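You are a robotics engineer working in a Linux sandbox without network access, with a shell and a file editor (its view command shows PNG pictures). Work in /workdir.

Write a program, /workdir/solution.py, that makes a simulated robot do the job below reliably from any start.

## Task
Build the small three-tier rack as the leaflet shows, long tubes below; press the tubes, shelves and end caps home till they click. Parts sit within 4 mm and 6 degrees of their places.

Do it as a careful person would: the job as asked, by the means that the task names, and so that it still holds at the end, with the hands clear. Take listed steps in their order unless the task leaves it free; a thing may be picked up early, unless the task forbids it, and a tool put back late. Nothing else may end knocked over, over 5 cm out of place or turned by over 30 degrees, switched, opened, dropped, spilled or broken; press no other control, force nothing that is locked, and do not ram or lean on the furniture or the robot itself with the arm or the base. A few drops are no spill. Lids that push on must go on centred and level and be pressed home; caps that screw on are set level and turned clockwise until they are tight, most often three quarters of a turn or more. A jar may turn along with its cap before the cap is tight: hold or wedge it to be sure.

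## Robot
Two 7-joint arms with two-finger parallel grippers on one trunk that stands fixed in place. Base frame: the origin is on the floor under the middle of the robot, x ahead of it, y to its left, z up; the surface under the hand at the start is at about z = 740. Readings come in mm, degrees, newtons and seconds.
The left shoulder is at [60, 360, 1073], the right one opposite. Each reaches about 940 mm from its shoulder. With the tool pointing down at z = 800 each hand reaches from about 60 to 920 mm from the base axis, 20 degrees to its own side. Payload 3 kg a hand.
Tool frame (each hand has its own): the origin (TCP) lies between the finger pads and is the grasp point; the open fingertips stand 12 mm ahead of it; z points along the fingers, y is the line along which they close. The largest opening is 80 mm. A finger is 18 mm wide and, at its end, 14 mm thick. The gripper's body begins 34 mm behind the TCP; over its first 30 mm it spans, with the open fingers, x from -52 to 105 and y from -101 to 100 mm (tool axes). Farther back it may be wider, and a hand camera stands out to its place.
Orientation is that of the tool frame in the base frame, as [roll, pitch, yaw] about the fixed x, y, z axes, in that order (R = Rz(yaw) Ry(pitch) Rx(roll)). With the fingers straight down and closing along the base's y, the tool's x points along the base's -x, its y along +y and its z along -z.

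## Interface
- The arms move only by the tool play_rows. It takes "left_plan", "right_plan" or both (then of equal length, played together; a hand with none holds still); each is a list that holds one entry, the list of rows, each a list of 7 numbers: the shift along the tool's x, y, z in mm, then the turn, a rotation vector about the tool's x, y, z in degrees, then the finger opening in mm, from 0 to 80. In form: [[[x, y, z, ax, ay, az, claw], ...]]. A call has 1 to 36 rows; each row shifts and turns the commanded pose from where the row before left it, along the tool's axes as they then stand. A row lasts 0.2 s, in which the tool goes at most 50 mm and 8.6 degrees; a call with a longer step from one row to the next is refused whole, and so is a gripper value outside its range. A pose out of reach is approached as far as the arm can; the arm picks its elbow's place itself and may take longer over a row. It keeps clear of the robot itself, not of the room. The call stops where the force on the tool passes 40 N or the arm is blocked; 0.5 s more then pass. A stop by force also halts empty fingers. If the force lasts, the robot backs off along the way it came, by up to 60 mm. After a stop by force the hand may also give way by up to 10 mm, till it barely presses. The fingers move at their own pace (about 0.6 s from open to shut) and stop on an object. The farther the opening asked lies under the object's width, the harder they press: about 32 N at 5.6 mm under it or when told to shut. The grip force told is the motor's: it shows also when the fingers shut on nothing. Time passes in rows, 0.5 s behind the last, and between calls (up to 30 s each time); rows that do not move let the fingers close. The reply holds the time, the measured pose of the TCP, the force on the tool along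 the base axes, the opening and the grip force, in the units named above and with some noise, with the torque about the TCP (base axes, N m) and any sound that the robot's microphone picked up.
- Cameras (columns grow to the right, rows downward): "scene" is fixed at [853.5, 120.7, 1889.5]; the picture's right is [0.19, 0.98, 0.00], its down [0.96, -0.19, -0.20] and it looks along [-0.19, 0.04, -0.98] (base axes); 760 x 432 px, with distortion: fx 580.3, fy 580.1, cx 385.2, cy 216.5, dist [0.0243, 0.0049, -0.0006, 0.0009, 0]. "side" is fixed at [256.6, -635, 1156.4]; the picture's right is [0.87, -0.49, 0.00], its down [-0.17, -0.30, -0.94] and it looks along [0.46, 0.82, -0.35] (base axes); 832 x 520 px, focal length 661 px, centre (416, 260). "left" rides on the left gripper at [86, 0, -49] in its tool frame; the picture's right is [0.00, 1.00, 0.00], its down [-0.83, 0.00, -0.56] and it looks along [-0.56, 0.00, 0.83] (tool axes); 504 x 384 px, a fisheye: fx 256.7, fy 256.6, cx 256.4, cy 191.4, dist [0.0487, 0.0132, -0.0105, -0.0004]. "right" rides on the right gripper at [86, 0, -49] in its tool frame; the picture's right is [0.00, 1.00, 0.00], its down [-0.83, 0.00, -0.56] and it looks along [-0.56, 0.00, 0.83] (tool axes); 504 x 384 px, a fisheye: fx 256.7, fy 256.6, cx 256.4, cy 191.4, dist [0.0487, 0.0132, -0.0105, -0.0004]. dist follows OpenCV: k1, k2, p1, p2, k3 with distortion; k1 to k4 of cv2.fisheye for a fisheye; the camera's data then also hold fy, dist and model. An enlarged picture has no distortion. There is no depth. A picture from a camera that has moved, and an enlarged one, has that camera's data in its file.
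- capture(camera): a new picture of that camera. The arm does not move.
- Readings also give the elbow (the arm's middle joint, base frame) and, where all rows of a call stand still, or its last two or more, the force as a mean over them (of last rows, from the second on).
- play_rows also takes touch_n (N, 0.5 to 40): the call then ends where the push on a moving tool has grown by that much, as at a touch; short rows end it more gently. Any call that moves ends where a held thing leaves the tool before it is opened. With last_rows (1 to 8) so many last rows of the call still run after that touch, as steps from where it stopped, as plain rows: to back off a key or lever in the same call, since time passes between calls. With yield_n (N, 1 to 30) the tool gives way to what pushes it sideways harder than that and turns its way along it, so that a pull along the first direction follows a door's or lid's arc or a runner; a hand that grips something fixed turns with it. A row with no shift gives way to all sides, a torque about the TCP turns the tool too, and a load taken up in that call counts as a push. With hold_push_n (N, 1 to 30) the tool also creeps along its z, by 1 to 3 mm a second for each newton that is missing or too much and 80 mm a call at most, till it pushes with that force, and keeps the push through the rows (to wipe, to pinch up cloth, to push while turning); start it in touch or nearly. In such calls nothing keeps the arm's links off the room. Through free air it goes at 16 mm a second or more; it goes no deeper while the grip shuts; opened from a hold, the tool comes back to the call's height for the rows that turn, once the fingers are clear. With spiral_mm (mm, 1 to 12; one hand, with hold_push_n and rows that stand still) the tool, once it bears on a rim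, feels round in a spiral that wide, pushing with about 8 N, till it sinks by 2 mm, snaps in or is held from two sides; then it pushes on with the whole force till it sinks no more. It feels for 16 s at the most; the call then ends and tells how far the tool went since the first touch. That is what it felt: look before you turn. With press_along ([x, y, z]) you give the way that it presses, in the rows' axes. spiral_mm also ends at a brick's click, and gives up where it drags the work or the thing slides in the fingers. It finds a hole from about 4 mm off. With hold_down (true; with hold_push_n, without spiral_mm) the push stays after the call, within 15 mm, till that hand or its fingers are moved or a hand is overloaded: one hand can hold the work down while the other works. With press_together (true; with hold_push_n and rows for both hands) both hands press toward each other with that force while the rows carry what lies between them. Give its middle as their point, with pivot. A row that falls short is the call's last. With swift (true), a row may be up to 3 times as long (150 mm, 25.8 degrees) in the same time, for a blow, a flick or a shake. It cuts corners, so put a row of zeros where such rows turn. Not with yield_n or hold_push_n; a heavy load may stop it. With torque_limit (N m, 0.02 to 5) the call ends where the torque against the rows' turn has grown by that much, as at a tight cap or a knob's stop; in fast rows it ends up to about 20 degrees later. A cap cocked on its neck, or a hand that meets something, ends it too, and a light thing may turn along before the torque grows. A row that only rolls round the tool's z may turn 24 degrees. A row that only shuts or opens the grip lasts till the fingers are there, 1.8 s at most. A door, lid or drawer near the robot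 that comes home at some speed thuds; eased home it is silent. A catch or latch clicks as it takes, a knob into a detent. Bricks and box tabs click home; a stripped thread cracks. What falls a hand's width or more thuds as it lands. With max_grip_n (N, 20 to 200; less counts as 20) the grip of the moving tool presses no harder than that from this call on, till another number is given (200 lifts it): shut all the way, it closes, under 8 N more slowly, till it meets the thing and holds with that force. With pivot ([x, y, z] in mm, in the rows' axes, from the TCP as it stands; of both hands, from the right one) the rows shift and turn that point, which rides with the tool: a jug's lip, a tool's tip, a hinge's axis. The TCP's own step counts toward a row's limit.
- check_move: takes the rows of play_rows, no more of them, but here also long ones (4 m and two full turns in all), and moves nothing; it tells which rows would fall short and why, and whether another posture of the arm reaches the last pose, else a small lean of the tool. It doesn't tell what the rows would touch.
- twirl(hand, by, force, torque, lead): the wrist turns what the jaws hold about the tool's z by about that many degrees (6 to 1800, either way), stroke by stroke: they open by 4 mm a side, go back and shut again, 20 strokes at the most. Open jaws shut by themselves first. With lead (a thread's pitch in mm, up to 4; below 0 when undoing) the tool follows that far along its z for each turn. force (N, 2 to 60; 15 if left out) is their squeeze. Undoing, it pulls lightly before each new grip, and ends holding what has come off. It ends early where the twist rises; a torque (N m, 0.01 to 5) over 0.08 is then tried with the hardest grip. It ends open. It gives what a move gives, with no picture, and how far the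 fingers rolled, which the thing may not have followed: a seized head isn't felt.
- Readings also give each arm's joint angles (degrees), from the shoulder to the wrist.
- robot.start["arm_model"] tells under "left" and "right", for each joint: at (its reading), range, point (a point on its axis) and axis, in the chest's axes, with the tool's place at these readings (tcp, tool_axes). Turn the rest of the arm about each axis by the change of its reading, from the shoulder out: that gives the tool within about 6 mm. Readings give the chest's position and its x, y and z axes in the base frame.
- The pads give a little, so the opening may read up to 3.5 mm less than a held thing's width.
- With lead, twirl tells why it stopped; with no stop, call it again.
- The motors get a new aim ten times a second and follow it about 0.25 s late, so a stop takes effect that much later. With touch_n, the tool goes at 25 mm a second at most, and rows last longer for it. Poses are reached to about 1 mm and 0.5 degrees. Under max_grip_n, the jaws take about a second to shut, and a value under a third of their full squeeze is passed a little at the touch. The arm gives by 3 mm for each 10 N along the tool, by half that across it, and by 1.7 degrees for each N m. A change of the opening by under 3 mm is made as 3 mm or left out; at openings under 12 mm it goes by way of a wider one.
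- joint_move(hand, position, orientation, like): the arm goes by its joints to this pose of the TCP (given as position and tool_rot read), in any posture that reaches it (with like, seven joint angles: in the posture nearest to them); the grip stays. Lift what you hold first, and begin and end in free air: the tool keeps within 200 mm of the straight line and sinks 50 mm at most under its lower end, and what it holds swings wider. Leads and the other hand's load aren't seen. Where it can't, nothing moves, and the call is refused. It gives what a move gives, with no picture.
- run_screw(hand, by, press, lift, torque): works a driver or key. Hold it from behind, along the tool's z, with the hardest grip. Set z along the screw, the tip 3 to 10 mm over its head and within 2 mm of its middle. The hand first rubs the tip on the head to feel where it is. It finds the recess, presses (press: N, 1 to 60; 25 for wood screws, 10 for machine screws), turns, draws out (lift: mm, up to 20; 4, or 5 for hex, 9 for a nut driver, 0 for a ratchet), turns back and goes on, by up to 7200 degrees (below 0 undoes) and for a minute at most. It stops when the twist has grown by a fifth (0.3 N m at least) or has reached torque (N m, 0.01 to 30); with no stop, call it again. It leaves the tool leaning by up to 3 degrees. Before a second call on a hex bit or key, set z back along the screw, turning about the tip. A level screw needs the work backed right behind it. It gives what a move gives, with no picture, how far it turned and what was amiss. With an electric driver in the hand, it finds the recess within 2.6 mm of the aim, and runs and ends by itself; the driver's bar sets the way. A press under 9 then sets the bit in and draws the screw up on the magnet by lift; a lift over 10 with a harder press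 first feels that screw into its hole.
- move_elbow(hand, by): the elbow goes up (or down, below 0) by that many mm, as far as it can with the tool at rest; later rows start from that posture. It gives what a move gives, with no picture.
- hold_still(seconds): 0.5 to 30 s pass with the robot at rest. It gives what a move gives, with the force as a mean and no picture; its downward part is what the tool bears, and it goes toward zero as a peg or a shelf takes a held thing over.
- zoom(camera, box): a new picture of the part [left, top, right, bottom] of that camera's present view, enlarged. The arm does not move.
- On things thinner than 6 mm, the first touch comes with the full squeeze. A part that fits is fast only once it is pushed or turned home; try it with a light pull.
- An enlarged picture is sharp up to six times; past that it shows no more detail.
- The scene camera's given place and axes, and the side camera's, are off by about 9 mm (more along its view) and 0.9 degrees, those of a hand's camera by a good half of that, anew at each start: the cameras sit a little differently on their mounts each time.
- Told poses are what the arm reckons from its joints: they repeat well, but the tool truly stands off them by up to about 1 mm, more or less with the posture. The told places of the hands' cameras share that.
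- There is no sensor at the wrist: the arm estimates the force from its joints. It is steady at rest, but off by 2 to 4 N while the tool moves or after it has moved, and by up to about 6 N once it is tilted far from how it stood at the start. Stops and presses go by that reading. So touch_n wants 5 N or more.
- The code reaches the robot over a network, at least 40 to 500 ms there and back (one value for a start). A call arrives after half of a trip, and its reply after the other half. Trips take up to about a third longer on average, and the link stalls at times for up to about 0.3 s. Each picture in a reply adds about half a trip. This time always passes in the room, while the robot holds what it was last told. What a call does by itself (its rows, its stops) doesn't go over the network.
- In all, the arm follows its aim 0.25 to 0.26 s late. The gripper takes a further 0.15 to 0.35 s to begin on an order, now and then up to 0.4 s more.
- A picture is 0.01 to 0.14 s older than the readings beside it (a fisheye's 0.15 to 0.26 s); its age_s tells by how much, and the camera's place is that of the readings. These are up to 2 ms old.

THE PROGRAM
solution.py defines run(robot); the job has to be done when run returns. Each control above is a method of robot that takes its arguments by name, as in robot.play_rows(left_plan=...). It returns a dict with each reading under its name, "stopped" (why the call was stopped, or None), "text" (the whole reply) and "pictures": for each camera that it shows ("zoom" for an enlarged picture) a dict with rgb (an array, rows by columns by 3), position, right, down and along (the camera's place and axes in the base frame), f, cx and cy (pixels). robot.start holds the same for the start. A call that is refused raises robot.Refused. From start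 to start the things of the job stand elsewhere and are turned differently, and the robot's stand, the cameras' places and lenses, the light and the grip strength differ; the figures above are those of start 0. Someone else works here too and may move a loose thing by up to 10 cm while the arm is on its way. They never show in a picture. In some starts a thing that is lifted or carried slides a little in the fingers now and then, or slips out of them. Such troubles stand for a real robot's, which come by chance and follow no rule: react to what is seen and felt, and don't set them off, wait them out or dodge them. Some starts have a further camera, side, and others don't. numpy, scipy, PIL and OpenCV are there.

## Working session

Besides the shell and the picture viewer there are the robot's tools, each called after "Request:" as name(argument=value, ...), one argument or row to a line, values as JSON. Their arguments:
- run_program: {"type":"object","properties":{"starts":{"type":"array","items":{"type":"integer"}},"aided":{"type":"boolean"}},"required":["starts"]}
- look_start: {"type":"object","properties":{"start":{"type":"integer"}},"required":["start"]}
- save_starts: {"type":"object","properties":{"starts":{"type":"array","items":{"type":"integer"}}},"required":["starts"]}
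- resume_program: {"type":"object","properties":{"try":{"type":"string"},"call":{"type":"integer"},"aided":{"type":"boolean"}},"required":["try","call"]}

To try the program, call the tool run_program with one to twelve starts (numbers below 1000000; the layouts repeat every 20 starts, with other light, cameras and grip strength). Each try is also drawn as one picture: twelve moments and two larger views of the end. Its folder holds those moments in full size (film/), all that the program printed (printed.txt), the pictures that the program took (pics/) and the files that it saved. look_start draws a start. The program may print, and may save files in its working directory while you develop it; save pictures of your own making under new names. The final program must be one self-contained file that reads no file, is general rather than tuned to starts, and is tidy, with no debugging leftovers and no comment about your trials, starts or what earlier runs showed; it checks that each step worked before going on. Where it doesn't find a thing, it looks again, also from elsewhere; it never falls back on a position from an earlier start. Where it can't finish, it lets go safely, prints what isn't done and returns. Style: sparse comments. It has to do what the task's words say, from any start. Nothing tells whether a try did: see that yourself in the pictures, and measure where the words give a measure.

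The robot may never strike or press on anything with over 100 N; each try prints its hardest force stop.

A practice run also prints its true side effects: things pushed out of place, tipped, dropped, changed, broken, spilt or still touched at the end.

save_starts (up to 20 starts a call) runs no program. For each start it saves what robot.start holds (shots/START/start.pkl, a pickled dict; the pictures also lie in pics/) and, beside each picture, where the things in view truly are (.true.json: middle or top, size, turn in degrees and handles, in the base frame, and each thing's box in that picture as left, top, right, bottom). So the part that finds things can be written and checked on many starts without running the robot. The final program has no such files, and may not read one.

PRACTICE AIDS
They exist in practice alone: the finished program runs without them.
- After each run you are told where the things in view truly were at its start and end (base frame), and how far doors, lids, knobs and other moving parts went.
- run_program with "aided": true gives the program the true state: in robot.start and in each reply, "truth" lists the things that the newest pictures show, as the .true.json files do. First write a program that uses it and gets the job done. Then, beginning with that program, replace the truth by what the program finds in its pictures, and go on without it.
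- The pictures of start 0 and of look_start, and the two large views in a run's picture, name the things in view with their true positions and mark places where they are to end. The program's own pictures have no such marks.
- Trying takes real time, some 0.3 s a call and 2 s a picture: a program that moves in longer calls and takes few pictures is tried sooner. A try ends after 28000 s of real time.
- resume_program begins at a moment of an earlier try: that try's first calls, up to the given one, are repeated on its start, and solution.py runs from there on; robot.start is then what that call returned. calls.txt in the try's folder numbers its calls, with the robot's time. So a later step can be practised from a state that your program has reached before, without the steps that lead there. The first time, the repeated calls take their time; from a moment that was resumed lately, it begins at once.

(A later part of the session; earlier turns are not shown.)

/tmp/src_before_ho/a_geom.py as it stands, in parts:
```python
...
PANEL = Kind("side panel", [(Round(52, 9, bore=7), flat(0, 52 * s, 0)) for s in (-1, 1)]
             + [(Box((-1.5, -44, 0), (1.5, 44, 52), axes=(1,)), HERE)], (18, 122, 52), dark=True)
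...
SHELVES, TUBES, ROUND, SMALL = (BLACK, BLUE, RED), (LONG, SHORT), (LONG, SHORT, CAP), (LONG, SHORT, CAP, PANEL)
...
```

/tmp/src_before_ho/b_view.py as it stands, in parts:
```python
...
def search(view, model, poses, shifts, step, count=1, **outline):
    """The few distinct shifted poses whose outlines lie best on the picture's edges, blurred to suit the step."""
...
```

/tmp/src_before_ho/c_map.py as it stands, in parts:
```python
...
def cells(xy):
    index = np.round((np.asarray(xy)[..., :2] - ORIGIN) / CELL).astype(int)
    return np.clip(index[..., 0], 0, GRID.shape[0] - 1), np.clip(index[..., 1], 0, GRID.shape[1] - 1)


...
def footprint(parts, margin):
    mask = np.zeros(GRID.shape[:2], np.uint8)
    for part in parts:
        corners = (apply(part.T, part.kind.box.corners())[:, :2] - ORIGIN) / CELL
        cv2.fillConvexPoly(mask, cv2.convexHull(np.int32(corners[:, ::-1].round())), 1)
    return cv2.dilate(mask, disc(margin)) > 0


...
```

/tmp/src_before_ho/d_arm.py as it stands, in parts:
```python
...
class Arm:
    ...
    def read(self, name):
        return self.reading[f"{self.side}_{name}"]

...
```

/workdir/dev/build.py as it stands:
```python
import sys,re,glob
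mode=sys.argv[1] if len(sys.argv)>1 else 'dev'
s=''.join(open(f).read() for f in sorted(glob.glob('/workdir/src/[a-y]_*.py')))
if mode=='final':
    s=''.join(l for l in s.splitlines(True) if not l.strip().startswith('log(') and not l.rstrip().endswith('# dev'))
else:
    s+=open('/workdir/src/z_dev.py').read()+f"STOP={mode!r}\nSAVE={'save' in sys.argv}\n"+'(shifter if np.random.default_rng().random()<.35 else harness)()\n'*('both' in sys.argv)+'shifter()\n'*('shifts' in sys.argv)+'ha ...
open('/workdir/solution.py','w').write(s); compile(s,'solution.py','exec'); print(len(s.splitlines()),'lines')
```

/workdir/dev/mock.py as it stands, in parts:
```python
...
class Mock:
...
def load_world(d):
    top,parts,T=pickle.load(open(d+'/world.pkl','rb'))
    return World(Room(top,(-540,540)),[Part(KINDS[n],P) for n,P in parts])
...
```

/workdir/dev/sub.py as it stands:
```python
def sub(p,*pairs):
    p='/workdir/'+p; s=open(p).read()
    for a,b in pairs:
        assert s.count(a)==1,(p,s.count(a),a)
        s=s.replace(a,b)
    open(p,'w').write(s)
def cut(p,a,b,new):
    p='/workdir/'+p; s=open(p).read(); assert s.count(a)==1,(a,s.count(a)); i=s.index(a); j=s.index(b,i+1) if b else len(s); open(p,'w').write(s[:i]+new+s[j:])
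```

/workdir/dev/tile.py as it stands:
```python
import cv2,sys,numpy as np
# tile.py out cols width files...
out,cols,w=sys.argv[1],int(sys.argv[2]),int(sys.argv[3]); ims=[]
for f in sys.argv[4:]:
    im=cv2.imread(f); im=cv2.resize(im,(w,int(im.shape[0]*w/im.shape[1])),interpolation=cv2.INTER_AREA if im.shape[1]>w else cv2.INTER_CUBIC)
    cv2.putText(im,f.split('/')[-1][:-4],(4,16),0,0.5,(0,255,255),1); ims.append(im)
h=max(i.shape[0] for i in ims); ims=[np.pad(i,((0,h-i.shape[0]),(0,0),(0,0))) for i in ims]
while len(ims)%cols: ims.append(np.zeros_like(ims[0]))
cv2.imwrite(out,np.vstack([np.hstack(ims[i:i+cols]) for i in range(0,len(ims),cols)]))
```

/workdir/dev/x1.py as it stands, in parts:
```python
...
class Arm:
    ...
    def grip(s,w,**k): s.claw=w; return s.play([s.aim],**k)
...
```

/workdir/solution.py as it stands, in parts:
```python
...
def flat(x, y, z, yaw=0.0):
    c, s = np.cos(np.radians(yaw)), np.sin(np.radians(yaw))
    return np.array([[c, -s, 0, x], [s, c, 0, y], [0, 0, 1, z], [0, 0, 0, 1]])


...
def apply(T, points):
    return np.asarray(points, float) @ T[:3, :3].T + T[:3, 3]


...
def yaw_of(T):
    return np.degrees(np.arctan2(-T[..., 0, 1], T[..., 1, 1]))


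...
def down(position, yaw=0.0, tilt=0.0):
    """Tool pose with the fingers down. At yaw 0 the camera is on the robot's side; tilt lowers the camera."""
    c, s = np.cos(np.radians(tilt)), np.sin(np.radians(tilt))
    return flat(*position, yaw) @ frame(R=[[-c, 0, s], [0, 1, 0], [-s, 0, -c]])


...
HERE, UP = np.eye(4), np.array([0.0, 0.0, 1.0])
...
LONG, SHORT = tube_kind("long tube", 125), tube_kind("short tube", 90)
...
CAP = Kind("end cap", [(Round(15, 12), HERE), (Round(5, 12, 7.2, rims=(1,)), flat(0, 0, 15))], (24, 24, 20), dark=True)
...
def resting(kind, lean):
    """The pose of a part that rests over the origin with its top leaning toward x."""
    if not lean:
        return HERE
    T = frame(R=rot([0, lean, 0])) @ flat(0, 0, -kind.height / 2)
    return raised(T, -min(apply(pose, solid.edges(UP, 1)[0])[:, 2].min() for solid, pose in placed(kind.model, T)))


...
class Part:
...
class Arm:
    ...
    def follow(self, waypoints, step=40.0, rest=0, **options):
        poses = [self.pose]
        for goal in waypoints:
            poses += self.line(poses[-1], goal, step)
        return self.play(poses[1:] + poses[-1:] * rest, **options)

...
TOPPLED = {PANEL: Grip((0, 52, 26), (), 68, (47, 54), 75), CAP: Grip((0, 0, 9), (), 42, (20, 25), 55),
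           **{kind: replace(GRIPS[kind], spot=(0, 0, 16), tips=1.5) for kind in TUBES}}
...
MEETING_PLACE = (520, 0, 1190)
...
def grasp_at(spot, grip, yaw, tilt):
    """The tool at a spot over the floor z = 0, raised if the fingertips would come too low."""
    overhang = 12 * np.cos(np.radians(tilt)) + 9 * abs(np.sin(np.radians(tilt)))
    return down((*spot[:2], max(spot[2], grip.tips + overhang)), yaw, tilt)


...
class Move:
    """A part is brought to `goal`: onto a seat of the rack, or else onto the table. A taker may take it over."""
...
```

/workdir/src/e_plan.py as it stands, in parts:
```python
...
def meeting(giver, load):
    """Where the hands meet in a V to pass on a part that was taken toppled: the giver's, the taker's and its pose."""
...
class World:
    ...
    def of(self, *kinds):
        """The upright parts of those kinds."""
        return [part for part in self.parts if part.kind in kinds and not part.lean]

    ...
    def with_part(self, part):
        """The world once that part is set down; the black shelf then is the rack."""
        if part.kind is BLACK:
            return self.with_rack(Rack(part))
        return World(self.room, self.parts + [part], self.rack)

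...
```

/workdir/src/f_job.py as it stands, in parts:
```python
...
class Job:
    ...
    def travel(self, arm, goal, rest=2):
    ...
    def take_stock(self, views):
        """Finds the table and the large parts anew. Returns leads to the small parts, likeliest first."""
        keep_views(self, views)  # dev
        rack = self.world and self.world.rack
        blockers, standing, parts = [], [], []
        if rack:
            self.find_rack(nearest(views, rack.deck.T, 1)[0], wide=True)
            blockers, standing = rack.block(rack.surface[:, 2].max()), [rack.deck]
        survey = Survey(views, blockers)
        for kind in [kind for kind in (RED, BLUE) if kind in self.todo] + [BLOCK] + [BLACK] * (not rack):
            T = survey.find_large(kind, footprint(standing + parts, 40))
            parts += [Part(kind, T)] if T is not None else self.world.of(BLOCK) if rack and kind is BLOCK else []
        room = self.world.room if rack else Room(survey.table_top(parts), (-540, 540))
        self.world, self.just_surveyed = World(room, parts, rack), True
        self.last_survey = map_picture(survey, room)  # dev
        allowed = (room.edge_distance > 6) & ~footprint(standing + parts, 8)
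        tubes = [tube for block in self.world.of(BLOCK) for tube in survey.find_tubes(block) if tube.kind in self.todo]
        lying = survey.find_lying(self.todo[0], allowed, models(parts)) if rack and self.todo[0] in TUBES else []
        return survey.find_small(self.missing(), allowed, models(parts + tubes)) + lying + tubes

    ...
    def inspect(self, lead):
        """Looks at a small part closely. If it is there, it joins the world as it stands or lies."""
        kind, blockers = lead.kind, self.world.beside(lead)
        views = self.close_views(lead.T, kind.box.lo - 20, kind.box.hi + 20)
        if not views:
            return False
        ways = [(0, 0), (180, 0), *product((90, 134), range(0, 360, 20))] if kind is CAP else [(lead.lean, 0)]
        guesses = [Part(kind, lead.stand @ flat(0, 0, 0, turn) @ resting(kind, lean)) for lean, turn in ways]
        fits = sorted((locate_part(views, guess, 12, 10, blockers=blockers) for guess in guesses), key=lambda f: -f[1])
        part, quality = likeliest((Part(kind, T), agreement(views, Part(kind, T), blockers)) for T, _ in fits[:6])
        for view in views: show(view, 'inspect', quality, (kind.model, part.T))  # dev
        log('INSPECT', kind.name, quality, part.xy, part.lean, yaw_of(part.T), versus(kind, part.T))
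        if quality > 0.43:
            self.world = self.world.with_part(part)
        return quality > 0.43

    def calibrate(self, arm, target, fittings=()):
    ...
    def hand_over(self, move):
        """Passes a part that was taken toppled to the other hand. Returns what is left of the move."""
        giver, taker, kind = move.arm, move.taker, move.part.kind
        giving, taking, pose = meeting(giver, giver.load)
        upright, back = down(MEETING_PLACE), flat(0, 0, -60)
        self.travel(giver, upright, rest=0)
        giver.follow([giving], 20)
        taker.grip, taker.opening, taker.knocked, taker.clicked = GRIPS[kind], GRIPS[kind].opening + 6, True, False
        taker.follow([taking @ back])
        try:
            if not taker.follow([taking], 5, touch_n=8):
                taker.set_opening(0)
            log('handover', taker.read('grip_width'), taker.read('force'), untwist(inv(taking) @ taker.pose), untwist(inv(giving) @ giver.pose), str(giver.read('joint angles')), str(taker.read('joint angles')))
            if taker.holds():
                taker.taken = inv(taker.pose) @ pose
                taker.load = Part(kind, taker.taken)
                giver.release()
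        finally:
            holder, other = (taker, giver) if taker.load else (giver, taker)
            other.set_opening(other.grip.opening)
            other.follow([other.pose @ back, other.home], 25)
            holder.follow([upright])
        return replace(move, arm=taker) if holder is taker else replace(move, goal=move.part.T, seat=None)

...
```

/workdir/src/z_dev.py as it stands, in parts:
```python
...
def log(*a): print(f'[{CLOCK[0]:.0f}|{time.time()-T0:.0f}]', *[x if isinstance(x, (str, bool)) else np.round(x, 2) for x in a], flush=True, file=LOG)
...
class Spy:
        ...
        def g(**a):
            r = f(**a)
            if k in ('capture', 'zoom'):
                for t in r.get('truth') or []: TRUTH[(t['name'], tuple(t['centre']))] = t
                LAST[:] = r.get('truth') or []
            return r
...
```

```bash
cd /workdir; python3 - <<'E'
import glob,re,os,numpy as np
for f in sorted(glob.glob('runs/*/log.txt')):
    if f[5:8]=='033': continue
    L=open(f).read().splitlines()
    for i,l in enumerate(L):
        if 'held thing left' in l and not any('DROP' in x for x in L[max(0,i-3):i+2]):
            j=max(k for k in range(i) if 'PICK' in L[k]); g=[x for x in L[j:i] if 'gripped' in x]
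            t=lambda s:int(s[1:s.index('|')])
            p=np.array(re.search(r'\[([^\]]*)\]',L[j].split('PICK')[1]).group(1).split(),float); q=np.array(re.search(r'\[([^\]]*)\]',l.split('..')[1]).group(1).split(),float)
            print(f[5:-8],' '.join(L[j].split()[2:4]),'dt',t(l)-t(g[0]) if g else '?','dxy',round(np.linalg.norm(p-q[:2])),'z',q[2],'aside' if 'ASIDE' in L[j] else '','thud' if any('thud' in x for x in L[i:i+3]) else '')
E
grep -h '] held' runs/0{28,29,30,31,32,35,36}*/log.txt | python3 -c "
import sys,re,collections
C=collections.defaultdict(list)
for l in sys.stdin:
    m=re.search(r'held (.*?) ([\d.]+) \[(.*)\]',l); v=list(map(float,m.group(3).split())); C[m.group(1)].append(v[2])
for k,v in C.items(): print(k,len(v),sorted(set(round(x) for x in v if x>3.5)),sum(x>3.5 for x in v))
"
```

```text
028_start60 end cap dt ? dxy 116 z 1047.7  thud
028_start60 end cap dt ? dxy 127 z 1046.0  thud
029_start66 blue shelf dt ? dxy 104 z 796.3  
029_start69 side panel dt ? dxy 113 z 844.1 aside 
029_start69 end cap dt ? dxy 2 z 786.3  
029_start71 side panel dt ? dxy 186 z 1012.3  thud
029_start72 side panel dt ? dxy 149 z 847.8 aside 
029_start72 blue shelf dt ? dxy 105 z 795.2  
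029_start74 side panel dt ? dxy 150 z 918.1 aside thud
029_start74 end cap dt ? dxy 74 z 830.1 aside 
032_start94 black shelf dt 1 dxy 107 z 794.4 aside 
032_start94 end cap dt 5 dxy 212 z 1064.6  thud
035_start108 red shelf dt 1 dxy 105 z 796.3  
035_start108 end cap dt 3 dxy 23 z 887.2  thud
035_start108 end cap dt 3 dxy 12 z 827.0  
035_start108 end cap dt 1 dxy 0 z 786.9  
035_start109 short tube dt 6 dxy 189 z 1014.1  thud
035_start109 rack left dt 1 dxy 118 z 1009.6 aside 
036_start117 end cap dt 9 dxy 369 z 820.4 aside Traceback (most recent call last):
  File "<string>", line 5, in <module>
    m=re.search(r'held (.*?) ([\d.]+) \[(.*)\]',l); v=list(map(float,m.group(3).split())); C[m.group(1)].append(v[2])
                                                      ~~~~^^^^^^^^^^^^^^^^^^^^^^^^^^^^^^^
ValueError: could not convert string to float: ']'
```

```bash
cd /workdir; grep -vE 'small|tubes|straight|site|close|pic|large' runs/035_start109/log.txt | grep -B7 -A1 'TROUBLE the short tube left' | sed -E 's/\|[0-9]+\]/]/; s/ +/ /g' | cut -c1-200; grep -h '] held' runs/0{28,29,30,31,32,35,36}*/log.txt | python3 -c "
import sys,re,collections
C=collections.defaultdict(list)
for l in sys.stdin:
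    m=re.search(r'held (.*?) ([\d.]+) \[(.*?)\]',l); v=list(map(float,m.group(3).split())); C[m.group(1)].append(v[2])
for k,v in C.items(): print(k,len(v),sorted(set(round(x) for x in v if x>3.5)),sum(x>3.5 for x in v))
"; ls runs/036_start117/film | tail -1
```

```text
[1082] DONE short tube 9
[1085] PICK short tube right [768.8 -62.7] 0.91 27.29 8.0 
[1090] seen short tube 0.75 [770.57 -60.92 745.02] 67.29 [1.77 1.78 0. ] T[-1.6 -0.1 -0. ] tilt 0/0.0 dyaw -0
[1095] gripped 9.2 0.18
[1101] .. right [ 579.9 -69.5 1014.1] [-0.57 -0.97 -0.22 0.09 -0. -0.05] [ 0.4 -1.3 -0.6] 0.0 stopped in row 17 (right hand): the held thing left the tool; the commanded pose is now th {'heard': 'thud
[1104] down1 0.16 14.05
[1114] down 0.17 14.22 -
[1114] TROUBLE the short tube left the fingers
[1154] rack 0.69 [524.36 34.19 875.01] -90.35 [-1.03 -1.04 0.01]
end cap 224 [] 0
black shelf 41 [] 0
side panel 265 [5, 14] 2
long tube 194 [17, 20] 2
blue shelf 102 [] 0
short tube 153 [10, 12, 14] 7
red shelf 75 [] 0
11_2091s.png
```

```bash
cd /workdir; for s in 116 118 119; do grep -E -B2 'INSPECT long' runs/036_start$s/log.txt | sed -E 's/\|[0-9]+\]/]/; s/ +/ /g' | cut -c1-120 | paste - - - | grep -v '^--' | head -0; grep -E -B2 'INSPECT long' runs/036_start$s/log.txt | grep -v '^--' | sed -E 's/\|[0-9]+\]/]/; s/ +/ /g' | paste - - - | cut -c1-170| head -8; done; grep 'small long' runs/036_start119/log.txt | head -8;  grep -E 'TROUBLE|PICK end|INSPECT end|handover|under' runs/036_start119/log.txt | head -20 | cut -c1-150
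```

```text
[697] pic o034_inspect	[697] pic o035_inspect	[697] INSPECT long tube 0.37 [782.92 296.47] 90 91.32 -
[712] pic o036_inspect	[712] pic o037_inspect	[712] INSPECT long tube 0.09 [ 658.45 -129.49] 0 91.51 T[ 8.6 -50.5 -0.5] tilt 0/0.0 dyaw -1
[782] pic o040_inspect	[782] pic o041_inspect	[782] INSPECT long tube 0.46 [783.47 268.12] 90 91.29 -
[850] pic o038_inspect	[850] pic o039_inspect	[850] INSPECT long tube 0.41 [690. -56.25] 90 58.13 T[-2. -2.8 0. ] tilt 90/90.0 dyaw -89
[861] pic o040_inspect	[861] pic o041_inspect	[861] INSPECT long tube 0.08 [780.65 -88.82] 0 109.92 T[ 17.4 -45.2 -0.5] tilt 0/0.0 dyaw 0
[944] pic o044_inspect	[944] pic o045_inspect	[944] INSPECT long tube 0.49 [688.55 -59.78] 90 59.11 T[-0.6 0.8 0. ] tilt 90/90.0 dyaw 90
[707] pic o036_inspect	[707] pic o037_inspect	[707] INSPECT long tube 0.43 [ 669.74 -159.05] 90 48.86 T[-0.7 0.1 0. ] tilt 90/90.0 dyaw -90
[717] pic o038_inspect	[717] pic o039_inspect	[717] INSPECT long tube 0.12 [ 799.18 -229.67] 0 78.89 T[12.8 43.7 -0.5] tilt 0/0.0 dyaw 0
[993] pic o055_inspect	[993] pic o056_inspect	[993] INSPECT long tube 0.43 [ 669.54 -159.14] 90 48.78 T[-0.5 0.1 0. ] tilt 90/90.0 dyaw -90
[451|837] small long tube 90 0 [826. 587.] 16.0 0.49 0.15
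[451|837] small long tube 90 0 [1063. -148.] 88.0 0.44 0.11
[451|837] small long tube 90 0 [901.  29.] 84.0 0.43 0.53
[675|1087] small long tube 90 0 [ 670. -160.] 48.0 0.64 0.75
[675|1087] small long tube 90 0 [ 658. -175.] 48.0 0.56 0.6
[675|1087] small long tube 90 0 [ 685. -145.] 48.0 0.5 0.68
[755|1179] small long tube 90 0 [ 670. -160.] 48.0 0.66 0.79
[755|1179] small long tube 90 0 [ 655. -175.] 48.0 0.57 0.6
[160|338] TROUBLE the side panel left the fingers
[282|576] handover 2.5 [-3.1 -3.2  2.7] [-0.43  1.77  0.88  0.28 -0.03 -0.3 ] [ 0.49 -0.07  1.07  0.1  -0.11  0.13] [42.2, -16.4, -8.6, 128.4, 46.2, 4
[339|687] PICK end cap left [517.63  34.89] 1.53 -40.0 0.0  ASIDE
[395|771] PICK end cap right [529.21 156.29] 8.57 60.0 15.0  ASIDE
[410|787] TROUBLE the end cap isn't where it was
[451|844] PICK end cap right [529.21 156.29] 8.67 60.0 15.0  ASIDE
[502|894] handover 23.2 [-3.5 -1.9  3.6] [-1.1   0.73  1.07  0.1   0.47  0.2 ] [ 0.09  0.69  0.3   0.12  0.01 -0.21] [92.6, -15.1, -66.3, 129.3, 92.2,
[528|930] PICK end cap right [705.44  -3.1 ] 8.51 80.0 8.0  ASIDE
[561|963] PICK end cap left [633.02 199.07] 3.13 10.0 0.0  ASIDE
[587|989] TROUBLE something is under the end cap
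[596|1001] TROUBLE something is under the end cap
[636|1041] TROUBLE the long tube left the fingers
[922|1373] TROUBLE no long tube that can be placed
[1137|1634] TROUBLE no long tube that can be placed
[1198|1695] TROUBLE no long tube that can be placed
[1250|1755] TROUBLE no long tube that can be placed
[1302|1815] TROUBLE no long tube that can be placed
[1356|1860] TROUBLE no long tube that can be placed
```

```bash
cd /workdir; python3 dev/tile.py v/t.png 4 340 runs/036_start116/o04[01]_inspect.jpg runs/036_start118/o04[45]_inspect.jpg runs/036_start119/o03[67]_inspect.jpg runs/036_start117/film/11*.png runs/036_start119/film/11*.png
```

```text
(no output)
```

View /workdir/v/t.png

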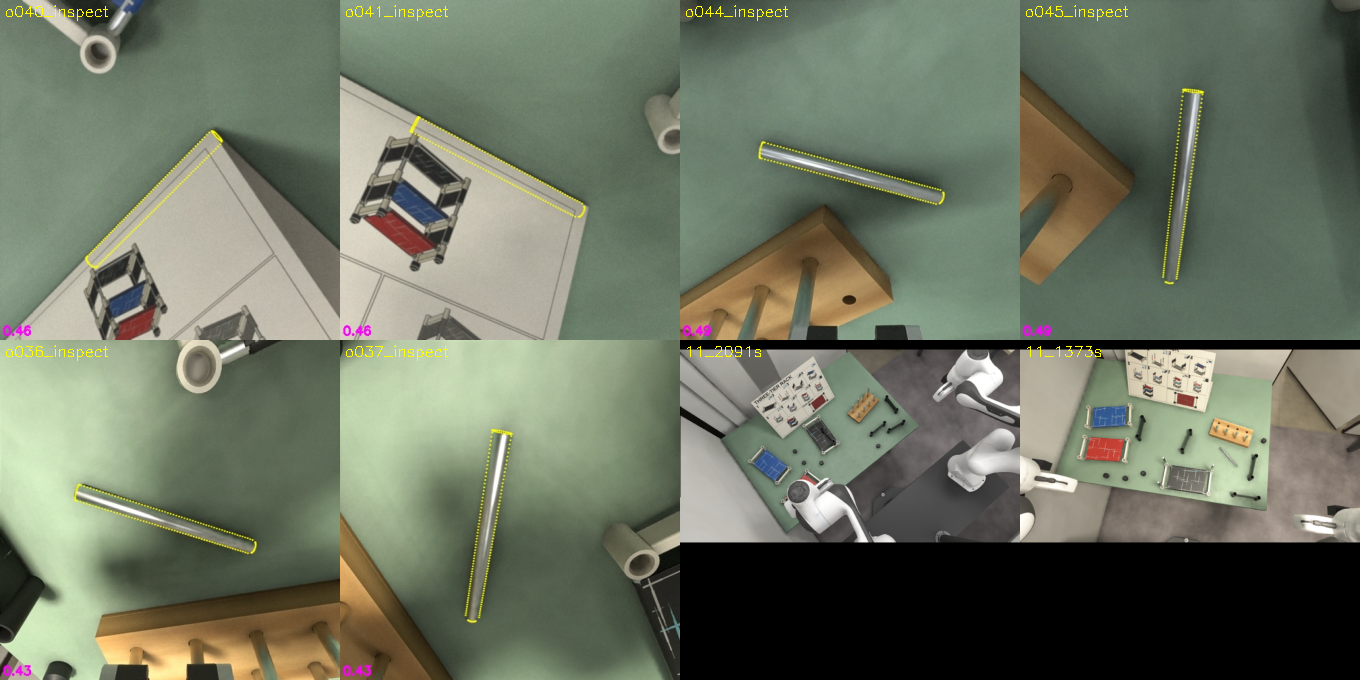

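```bash
cd /workdir; cat > /tmp/ed.py <<'E'
exec(open('dev/sub.py').read())
sub('src/f_job.py',('''        upright, back = down(MEETING_PLACE), flat(0, 0, -60)
        self.travel(giver, upright, rest=0)
        giver.follow([giving], 20)
''','''        back = flat(0, 0, -60)
        self.travel(giver, down(MEETING_PLACE, yaw_of(giving)), rest=0)
'''),('''        taker.follow([taking @ back])
        try:
''','''        try:
            giver.follow([giving], 20)
            taker.follow([taking @ back])
'''),('''            other.follow([other.pose @ back, other.home], 25)
            holder.follow([upright])
''','''            other.follow([other.pose @ back, down(other.home[:3, 3], yaw_of(other.pose))], 25)
            holder.follow([down(MEETING_PLACE, yaw_of(holder.pose))])
'''))
E
python3 /tmp/ed.py; python3 dev/build.py dev >/dev/null; cat >> solution.py <<'E'
def run(robot):
    job = Job(robot); Arm.holds = lambda s: True
    _play = Arm.play; worst = []
    def play(s, poses, **o):
        for k in range(0, len(poses), 6):
            r = _play(s, poses[k:k+6], **o); worst.append((s.side, abs(s.read('elbow')[1]), s.read('elbow')[2], s.read('joint angles')))
        return r
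    Arm.play = play
    for giver, taker in (job.arms, job.arms[::-1]):
        for kind, lean, yaw, tilt in ((CAP, 180, 0, -15), (CAP, 180, 0, -25), (SHORT, 90, 0, 15), (LONG, 90, 0, -15)):
            part = Part(kind, resting(kind, lean)); grip = TOPPLED[kind]
            grasp = grasp_at(apply(part.T, grip.spot), grip, yaw, tilt)
            giver.load, giver.grip, taker.load = Part(kind, inv(grasp) @ part.T), grip, None; worst.clear()
            try: job.hand_over(Move(0, giver, part, grip, grasp, HERE, None, taker))
            except Trouble as t: print(t)
            w = max(worst, key=lambda w: abs(w[3][2]))
            print(giver.side, kind.name, tilt, 'elbow y', max(w[1] for w in worst), 'z', min(w[2] for w in worst), w[0], w[3], 'j6min', min(w[3][5] for w in worst))
            taker.load = None
E
grep -h 'small \(long\|short\)' runs/03[3-6]*/log.txt | awk '{print $(NF-1), $NF}' | sort -rn | awk '{printf "%s/%s ", $1, $2}' | cut -c1-1500
```

```text
0.93/0.21 0.9/0.19 0.86/0.34 0.86/0.21 0.84/0.21 0.82/0.44 0.78/0.63 0.78/0.0 0.77/0.0 0.77/0.0 0.77/0.0 0.76/0.0 0.76/0.0 0.76/0.0 0.75/0.63 0.75/0.53 0.75/0.39 0.75/0.0 0.75/0.0 0.75/0.0 0.74/0.59 0.74/0.53 0.74/0.49 0.74/0.13 0.74/0.0 0.74/0.0 0.74/0.0 0.73/0.62 0.73/0.04 0.73/0.0 0.72/0.24 0.72/0.0 0.71/0.24 0.71/0.0 0.7/0.0 0.7/0.0 0.7/0.0 0.69/0.35 0.69/0.32 0.69/0.0 0.69/0.0 0.69/0.0 0.68/0.33 0.68/0.27 0.68/0.0 0.68/0.0 0.67/0.33 0.67/0.26 0.67/0.25 0.67/0.13 0.67/0.12 0.67/0.11 0.67/0.0 0.66/0.79 0.66/0.78 0.66/0.77 0.66/0.75 0.66/0.51 0.66/0.44 0.66/0.44 0.66/0.41 0.66/0.37 0.66/0.27 0.66/0.23 0.66/0.0 0.66/0.0 0.65/0.77 0.65/0.73 0.65/0.73 0.64/0.79 0.64/0.78 0.64/0.77 0.64/0.75 0.64/0.33 0.64/0.14 0.63/0.71 0.63/0.69 0.63/0.65 0.63/0.4 0.62/0.7 0.61/0.65 0.61/0.56 0.61/0.15 0.6/0.14 0.59/0.1 0.58/0.65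 0.58/0.47 0.58/0.26 0.58/0.14 0.58/0.12 0.57/0.61 0.57/0.6 0.57/0.59 0.57/0.44 0.57/0.23 0.57/0.14 0.57/0.12 0.57/0.12 0.57/0.1 0.57/0.1 0.57/0.09 0.57/0.08 0.57/0.08 0.57/0.07 0.56/0.73 0.56/0.62 0.56/0.6 0.56/0.59 0.56/0.57 0.56/0.28 0.56/0.24 0.56/0.13 0.56/0.11 0.56/0.11 0.56/0.03 0.56/0.0 0.55/0.8 0.55/0.76 0.55/0.74 0.55/0.73 0.55/0.7 0.55/0.7 0.55/0.65 0.55/0.63 0.55/0.58 0.55/0.53 0.55/0.45 0.55/0.44 0.55/0.43 0.55/0.41 0.55/0.41 0.55/0.41 0.55/0.41 0.55/0.41 0.55/0.4 0.55/0.39 0.55/0.37 0.55/0.14 0.55/0.11 0.55/0.11 0.55/0.11 0.55/0.1 0.55/0.08 0.55/0.0 0.55/0.0 0.55/0.0 0.55/0.0 0.55/0.0 0.55/0.0 0.55/0.0 0.54/0.96 0.54/0.84 0.54/0.81 0.54/0.74 0.54/0.68 0.
```

Request:
run_program(
  starts=[116],
  aided=true,
)

```text
start 116: the program crashed; ended at 187 s after 104 calls; force stops 1, the hardest at 50 N; side effects: none; picture: runs/037_start116/film.png
truly, at the start (base frame, mm): black rack shelf middle [666.0, 102.0, 759.0], turned -90.0 degrees; stiff side panel middle [513.0, -69.0, 766.0], turned 122.0 degrees; stiff side panel middle [814.0, -278.0, 766.0], turned 177.0 degrees; stiff side panel middle [510.0, -328.0, 766.0], turned -73.0 degrees; stiff side panel middle [530.0, 70.0, 766.0], turned -120.0 degrees; long rack tube middle [668.0, -133.0, 807.0], turned -89.0 degrees; long rack tube middle [668.0, -181.0, 807.0], turned -89.0 degrees; long rack tube middle [669.0, -229.0, 807.0], turned -89.0 degrees; long rack tube middle [669.0, -277.0, 807.0], turned -89.0 degrees; blue rack shelf middle [634.0, 424.0, 759.0], turned -85.0 degrees; short rack tube middle [620.0, -134.0, 790.0], turned -89.0 degrees; short rack tube middle [620.0, -182.0, 790.0], turned -89.0 degrees; short rack tube middle [621.0, -230.0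, 790.0], turned -89.0 degrees; short rack tube middle [621.0, -278.0, 790.0], turned -89.0 degrees; red rack shelf middle [462.0, 429.0, 759.0], turned -98.0 degrees; end cap middle [477.0, 221.0, 750.0], turned 141.0 degrees
truly, at the end (base frame, mm): black rack shelf middle [666.0, 102.0, 759.0], turned -90.0 degrees; stiff side panel middle [513.0, -69.0, 766.0], turned 122.0 degrees; stiff side panel middle [814.0, -278.0, 766.0], turned 177.0 degrees; stiff side panel middle [510.0, -328.0, 766.0], turned -73.0 degrees; stiff side panel middle [530.0, 70.0, 766.0], turned -120.0 degrees; long rack tube middle [668.0, -133.0, 807.0], turned -89.0 degrees; long rack tube middle [668.0, -181.0, 807.0], turned -89.0 degrees; long rack tube middle [669.0, -229.0, 807.0], turned -89.0 degrees; long rack tube middle [669.0, -277.0, 807.0], turned -89.0 degrees; blue rack shelf middle [634.0, 424.0, 759.0], turned -85.0 degrees; short rack tube middle [620.0, -134.0, 790.0], turned -89.0 degrees; short rack tube middle [620.0, -182.0, 790.0], turned -89.0 degrees; short rack tube middle [621.0, -230.0, 790.0], turned -89.0 degrees; short rack tube middle [621.0, -278.0, 790.0], turned -89.0 degrees; red rack shelf middle [462.0, 429.0, 759.0], turned -98.0 degrees; end cap middle [477.0, 221.0, 750.0], turned 141.0 degrees
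left end cap -15 elbow y 404.0 z 1362.8 left [28.7, -19.4, -18.5, 137.4, 71.5, 67.8, -113.9] j6min 54.0
left end cap -25 elbow y 426.9 z 1355.9 left [17.8, 4.1, 20.9, 96.2, -1.2, 80.0, -51.3] j6min 54.4
left short tube 15 elbow y 407.9 z 1360.0 left [11.8, 4.3, 27.4, 96.3, -2.2, 79.9, -50.7] j6min 54.7
left long tube -15 elbow y 444.9 z 1351.9 right [18.3, 4.1, 20.6, 96.1, -1.8, 80.1, 40.0] j6min 57.8
the right arm was stopped: stopped in row 4 (left hand): the force on the tool passed its limit at 50 N (the readings are from after the stop) (hand on the other arm); the commanded pose is now the measured one
right end cap -15 elbow y 344.0 z 1358.9 right [16.0, 4.1, 23.0, 96.5, -1.6, 79.8, -50.7] j6min 54.8
the left arm fell short
Traceback (most recent call last):
  File "solution.py", line 2100, in run
    w = max(worst, key=lambda w: abs(w[3][2]))
ValueError: max() iterable argument is empty
```

```bash
cd /workdir; tail -12 runs/037_start116/calls.txt | cut -c1-200; tail -5 runs/037_start116/log.txt | cut -c1-330; cat > /tmp/t.py <<'E'
import sys; sys.argv=['x']; __name__='m'
exec(open('/workdir/dev/mock.py').read())
job=Job(Mock())
for giver in job.arms:
  for kind, lean, yaw, tilt in ((CAP, 180, 0, -15), (SHORT, 90, 0, 15)):
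    part = Part(kind, resting(kind, lean)); grip = TOPPLED[kind]
    grasp = grasp_at(apply(part.T, grip.spot), grip, yaw, tilt)
    g,t,p=meeting(giver,Part(kind, inv(grasp) @ part.T)); print(giver.side,kind.name,yaw_of(g),yaw_of(t)); print(np.c_[g[:3],t[:3]])
E
python3 /tmp/t.py
```

```text
93 163.0 s play_rows
94 165.0 s play_rows
95 167.0 s play_rows
96 169.2 s play_rows
97 170.8 s play_rows
98 172.8 s play_rows
99 174.9 s play_rows
100 176.5 s play_rows
101 182.3 s play_rows
102 183.3 s play_rows
103 184.8 s play_rows
104 186.8 s play_rows
[176|71] handover 21.2 [ 0.2 -0.6 -1. ] [ 0.3   0.32  1.08 -0.1  -0.02  0.1 ] [-0.31  0.1  -0.54  0.4  -0.2  -0.02] [26.1, -5.8, -4.8, 129.8, 99.7, 70.3, -125.2] [5.6, -7.6, 16.6, 127.6, 92.1, 66.1, -28.1]
[182|73]    .. right [ 519.9   -6.9 1189.2] [-0.19 -0.   -0.11 -0.3  -0.7   0.13] [ 0.3  1.1 -2.4] 1.1   [25.9, -5.6, -4.8, 129.8, 100.1, 71.0, -125.4]
[183|73]    .. right [ 519.9   -6.7 1189.3] [-0.11  0.    0.2   0.    0.1  -0.04] [ 0.9  1.1 -1.5] 1.8   [25.9, -5.6, -4.7, 129.7, 100.1, 71.0, -125.4]
[185|74]    .. right [ 512.8  -27.4 1190. ] [-45.25 -18.76  94.21  -0.87 -17.76  -0.31] [-0.2  1.9 -3.2] 41.4 stopped in row 4 (left hand): the force on the tool passed its limit at 50 N (the readings {'stopped in row 4 (left hand)': 'the force on the tool passed its limit at 50 N (the readings are from after the stop) (hand on 
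[187|75]    .. left [ 442.9  194.2 1153.6] [  6.06 -14.29  14.93   1.69   0.55   0.19] [ 0.8  0.1 -0.1] 0.0   [-4.7, -30.6, 11.4, 140.6, 45.4, 72.5, -10.7]
left end cap -90.0 -0.0
[[  -0.      1.     -0.    520.     -1.      0.      0.    520.  ]
 [   0.05   -0.     -1.      6.28    0.      0.21    0.98   -4.89]
 [  -1.     -0.     -0.05 1188.67    0.      0.98   -0.21 1191.04]]
left short tube -90.00000000000001 -0.0
[[  -0.      1.     -0.    520.     -1.      0.      0.    520.  ]
 [   0.5    -0.     -0.87   27.87    0.      0.71    0.71  -16.97]
 [  -0.87   -0.     -0.5  1176.86    0.      0.71   -0.71 1206.97]]
right end cap 90.0 -0.0
[[   0.     -1.      0.    520.     -1.      0.      0.    520.  ]
 [  -0.05    0.      1.     -6.28    0.      0.21   -0.98    4.89]
 [  -1.     -0.     -0.05 1188.67    0.     -0.98   -0.21 1191.04]]
right short tube 90.0 -0.0
[[   0.     -1.      0.    520.     -1.      0.      0.    520.  ]
 [  -0.5     0.      0.87  -27.87    0.      0.71   -0.71   16.97]
 [  -0.87   -0.     -0.5  1176.86    0.     -0.71   -0.71 1206.97]]
```

```bash
cd /workdir; cat > /tmp/ed.py <<'E'
exec(open('dev/sub.py').read())
sub('src/f_job.py',('allowed = (room.edge_distance > 6) & ~footprint(standing + parts, 8)','allowed = (room.edge_distance > 6) & (room.far_distance > 15) & ~footprint(standing + parts, 8)'),
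('''        if quality > 0.43:
            self.world = self.world.with_part(part)
        return quality > 0.43
''','''        there = quality > (0.33 if kind in TUBES else 0.43)
        if there:
            self.world = self.world.with_part(part)
        return there
'''))
E
python3 /tmp/ed.py; cat > /tmp/t.py <<'E'
import sys; sys.argv=['x']; __name__='m'
exec(open('/workdir/dev/mock.py').read())
r=[]
for d in sorted(glob.glob('/workdir/runs/03[1256]_*')):
    if os.path.exists(d+'/world.pkl'):
        w=load_world(d); r.append(round(min(w.room.far_distance[cells(p.xy)] for p in w.of(PANEL,CAP))))
print(sorted(r))
w=load_world('runs/036_start116'); print(w.room.far_distance[cells([783,268])],w.room.far_distance[cells([783,296])])
E
python3 /tmp/t.py; OMP_NUM_THREADS=1 timeout 570 python3 dev/mock.py | cut -c1-75
```

```text
[90, 91, 92, 92, 107, 116, 116, 136, 169, 196, 196, 198, 212, 213, 217, 220, 224, 230, 232, 234, 243, 248, 251, 251, 251, 262, 264, 264, 272, 272]
-3.0 6.5906997
start40 ok 24/31s rows 1859 asides 3 unreach 0 wall 8 eL~1 blaL~2 sidL~S5 e
start42 ok 20/28s rows 1958 asides 4 unreach 0 wall 34 sidL~4 eR~3 blaL~0 s
start41 ok 66/75s rows 2167 asides 6 unreach 2 wall 43 sidR~3 eR~3 eL~4 eL~
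start43 ok 24/34s rows 2051 asides 5 unreach 0 wall 34 sidL~1 sidL~4 sidR~3
start44 ok 17/22s rows 1862 asides 3 unreach 0 wall 48 sidL~2 sidL~5 blaL~0
start46 ok 21/29s rows 1960 asides 4 unreach 0 wall 39 sidL~3 sidL~3 blaL~2
start45 ok 27/35s rows 1898 asides 4 unreach 0 wall 14 sidL~4 eR~5 blaR~0 s
start48 ok 25/33s rows 1908 asides 4 unreach 0 wall 48 eL~6/8 eL~2 eL~4 bla
start47 ok 31/39s rows 2133 asides 5 unreach 0 wall 18 sidR~3 eL~2 blaL~0 s
start49 ok 19/27s rows 2079 asides 5 unreach 0 wall -8 sidL~3 eL~1 blaL~0 s
start50 ok 30/41s rows 2033 asides 6 unreach 0 wall 3 sidR~3 sidL~3 sidR~5 
start51 ok 28/36s rows 1971 asides 4 unreach 0 wall 30 eR~2 eL~4 blaL~0 sid
start52 ok 16/21s rows 1947 asides 3 unreach 0 wall 48 sidL~6 blaL~0 sidL~S
start54 ok 23/31s rows 2015 asides 5 unreach 1 wall 27 sidL~S4 sidR~4 sidR~
start53 ok 37/46s rows 2032 asides 5 unreach 0 wall 40 sidL~S5 sidR~5 sidL~
start55 ok 25/34s rows 2164 asides 6 unreach 0 wall 39 sidR~2 sidL~2 blaL~0
start56 ok 27/35s rows 1827 asides 3 unreach 0 wall 39 sidR~3 sidL~3 eL~5 b
start57 ok 24/31s rows 1808 asides 3 unreach 0 wall 25 sidL~3 eL~2 eL~4 bla
start58 ok 26/34s rows 2003 asides 5 unreach 0 wall 48 sidR~2 sidL~4 sidR~5
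start59 ok 25/34s rows 2037 asides 5 unreach 0 wall 48 sidL~3 sidR~4 sidL~3
```

```bash
cd /workdir; python3 dev/build.py dev
```

```text
2085 lines
```

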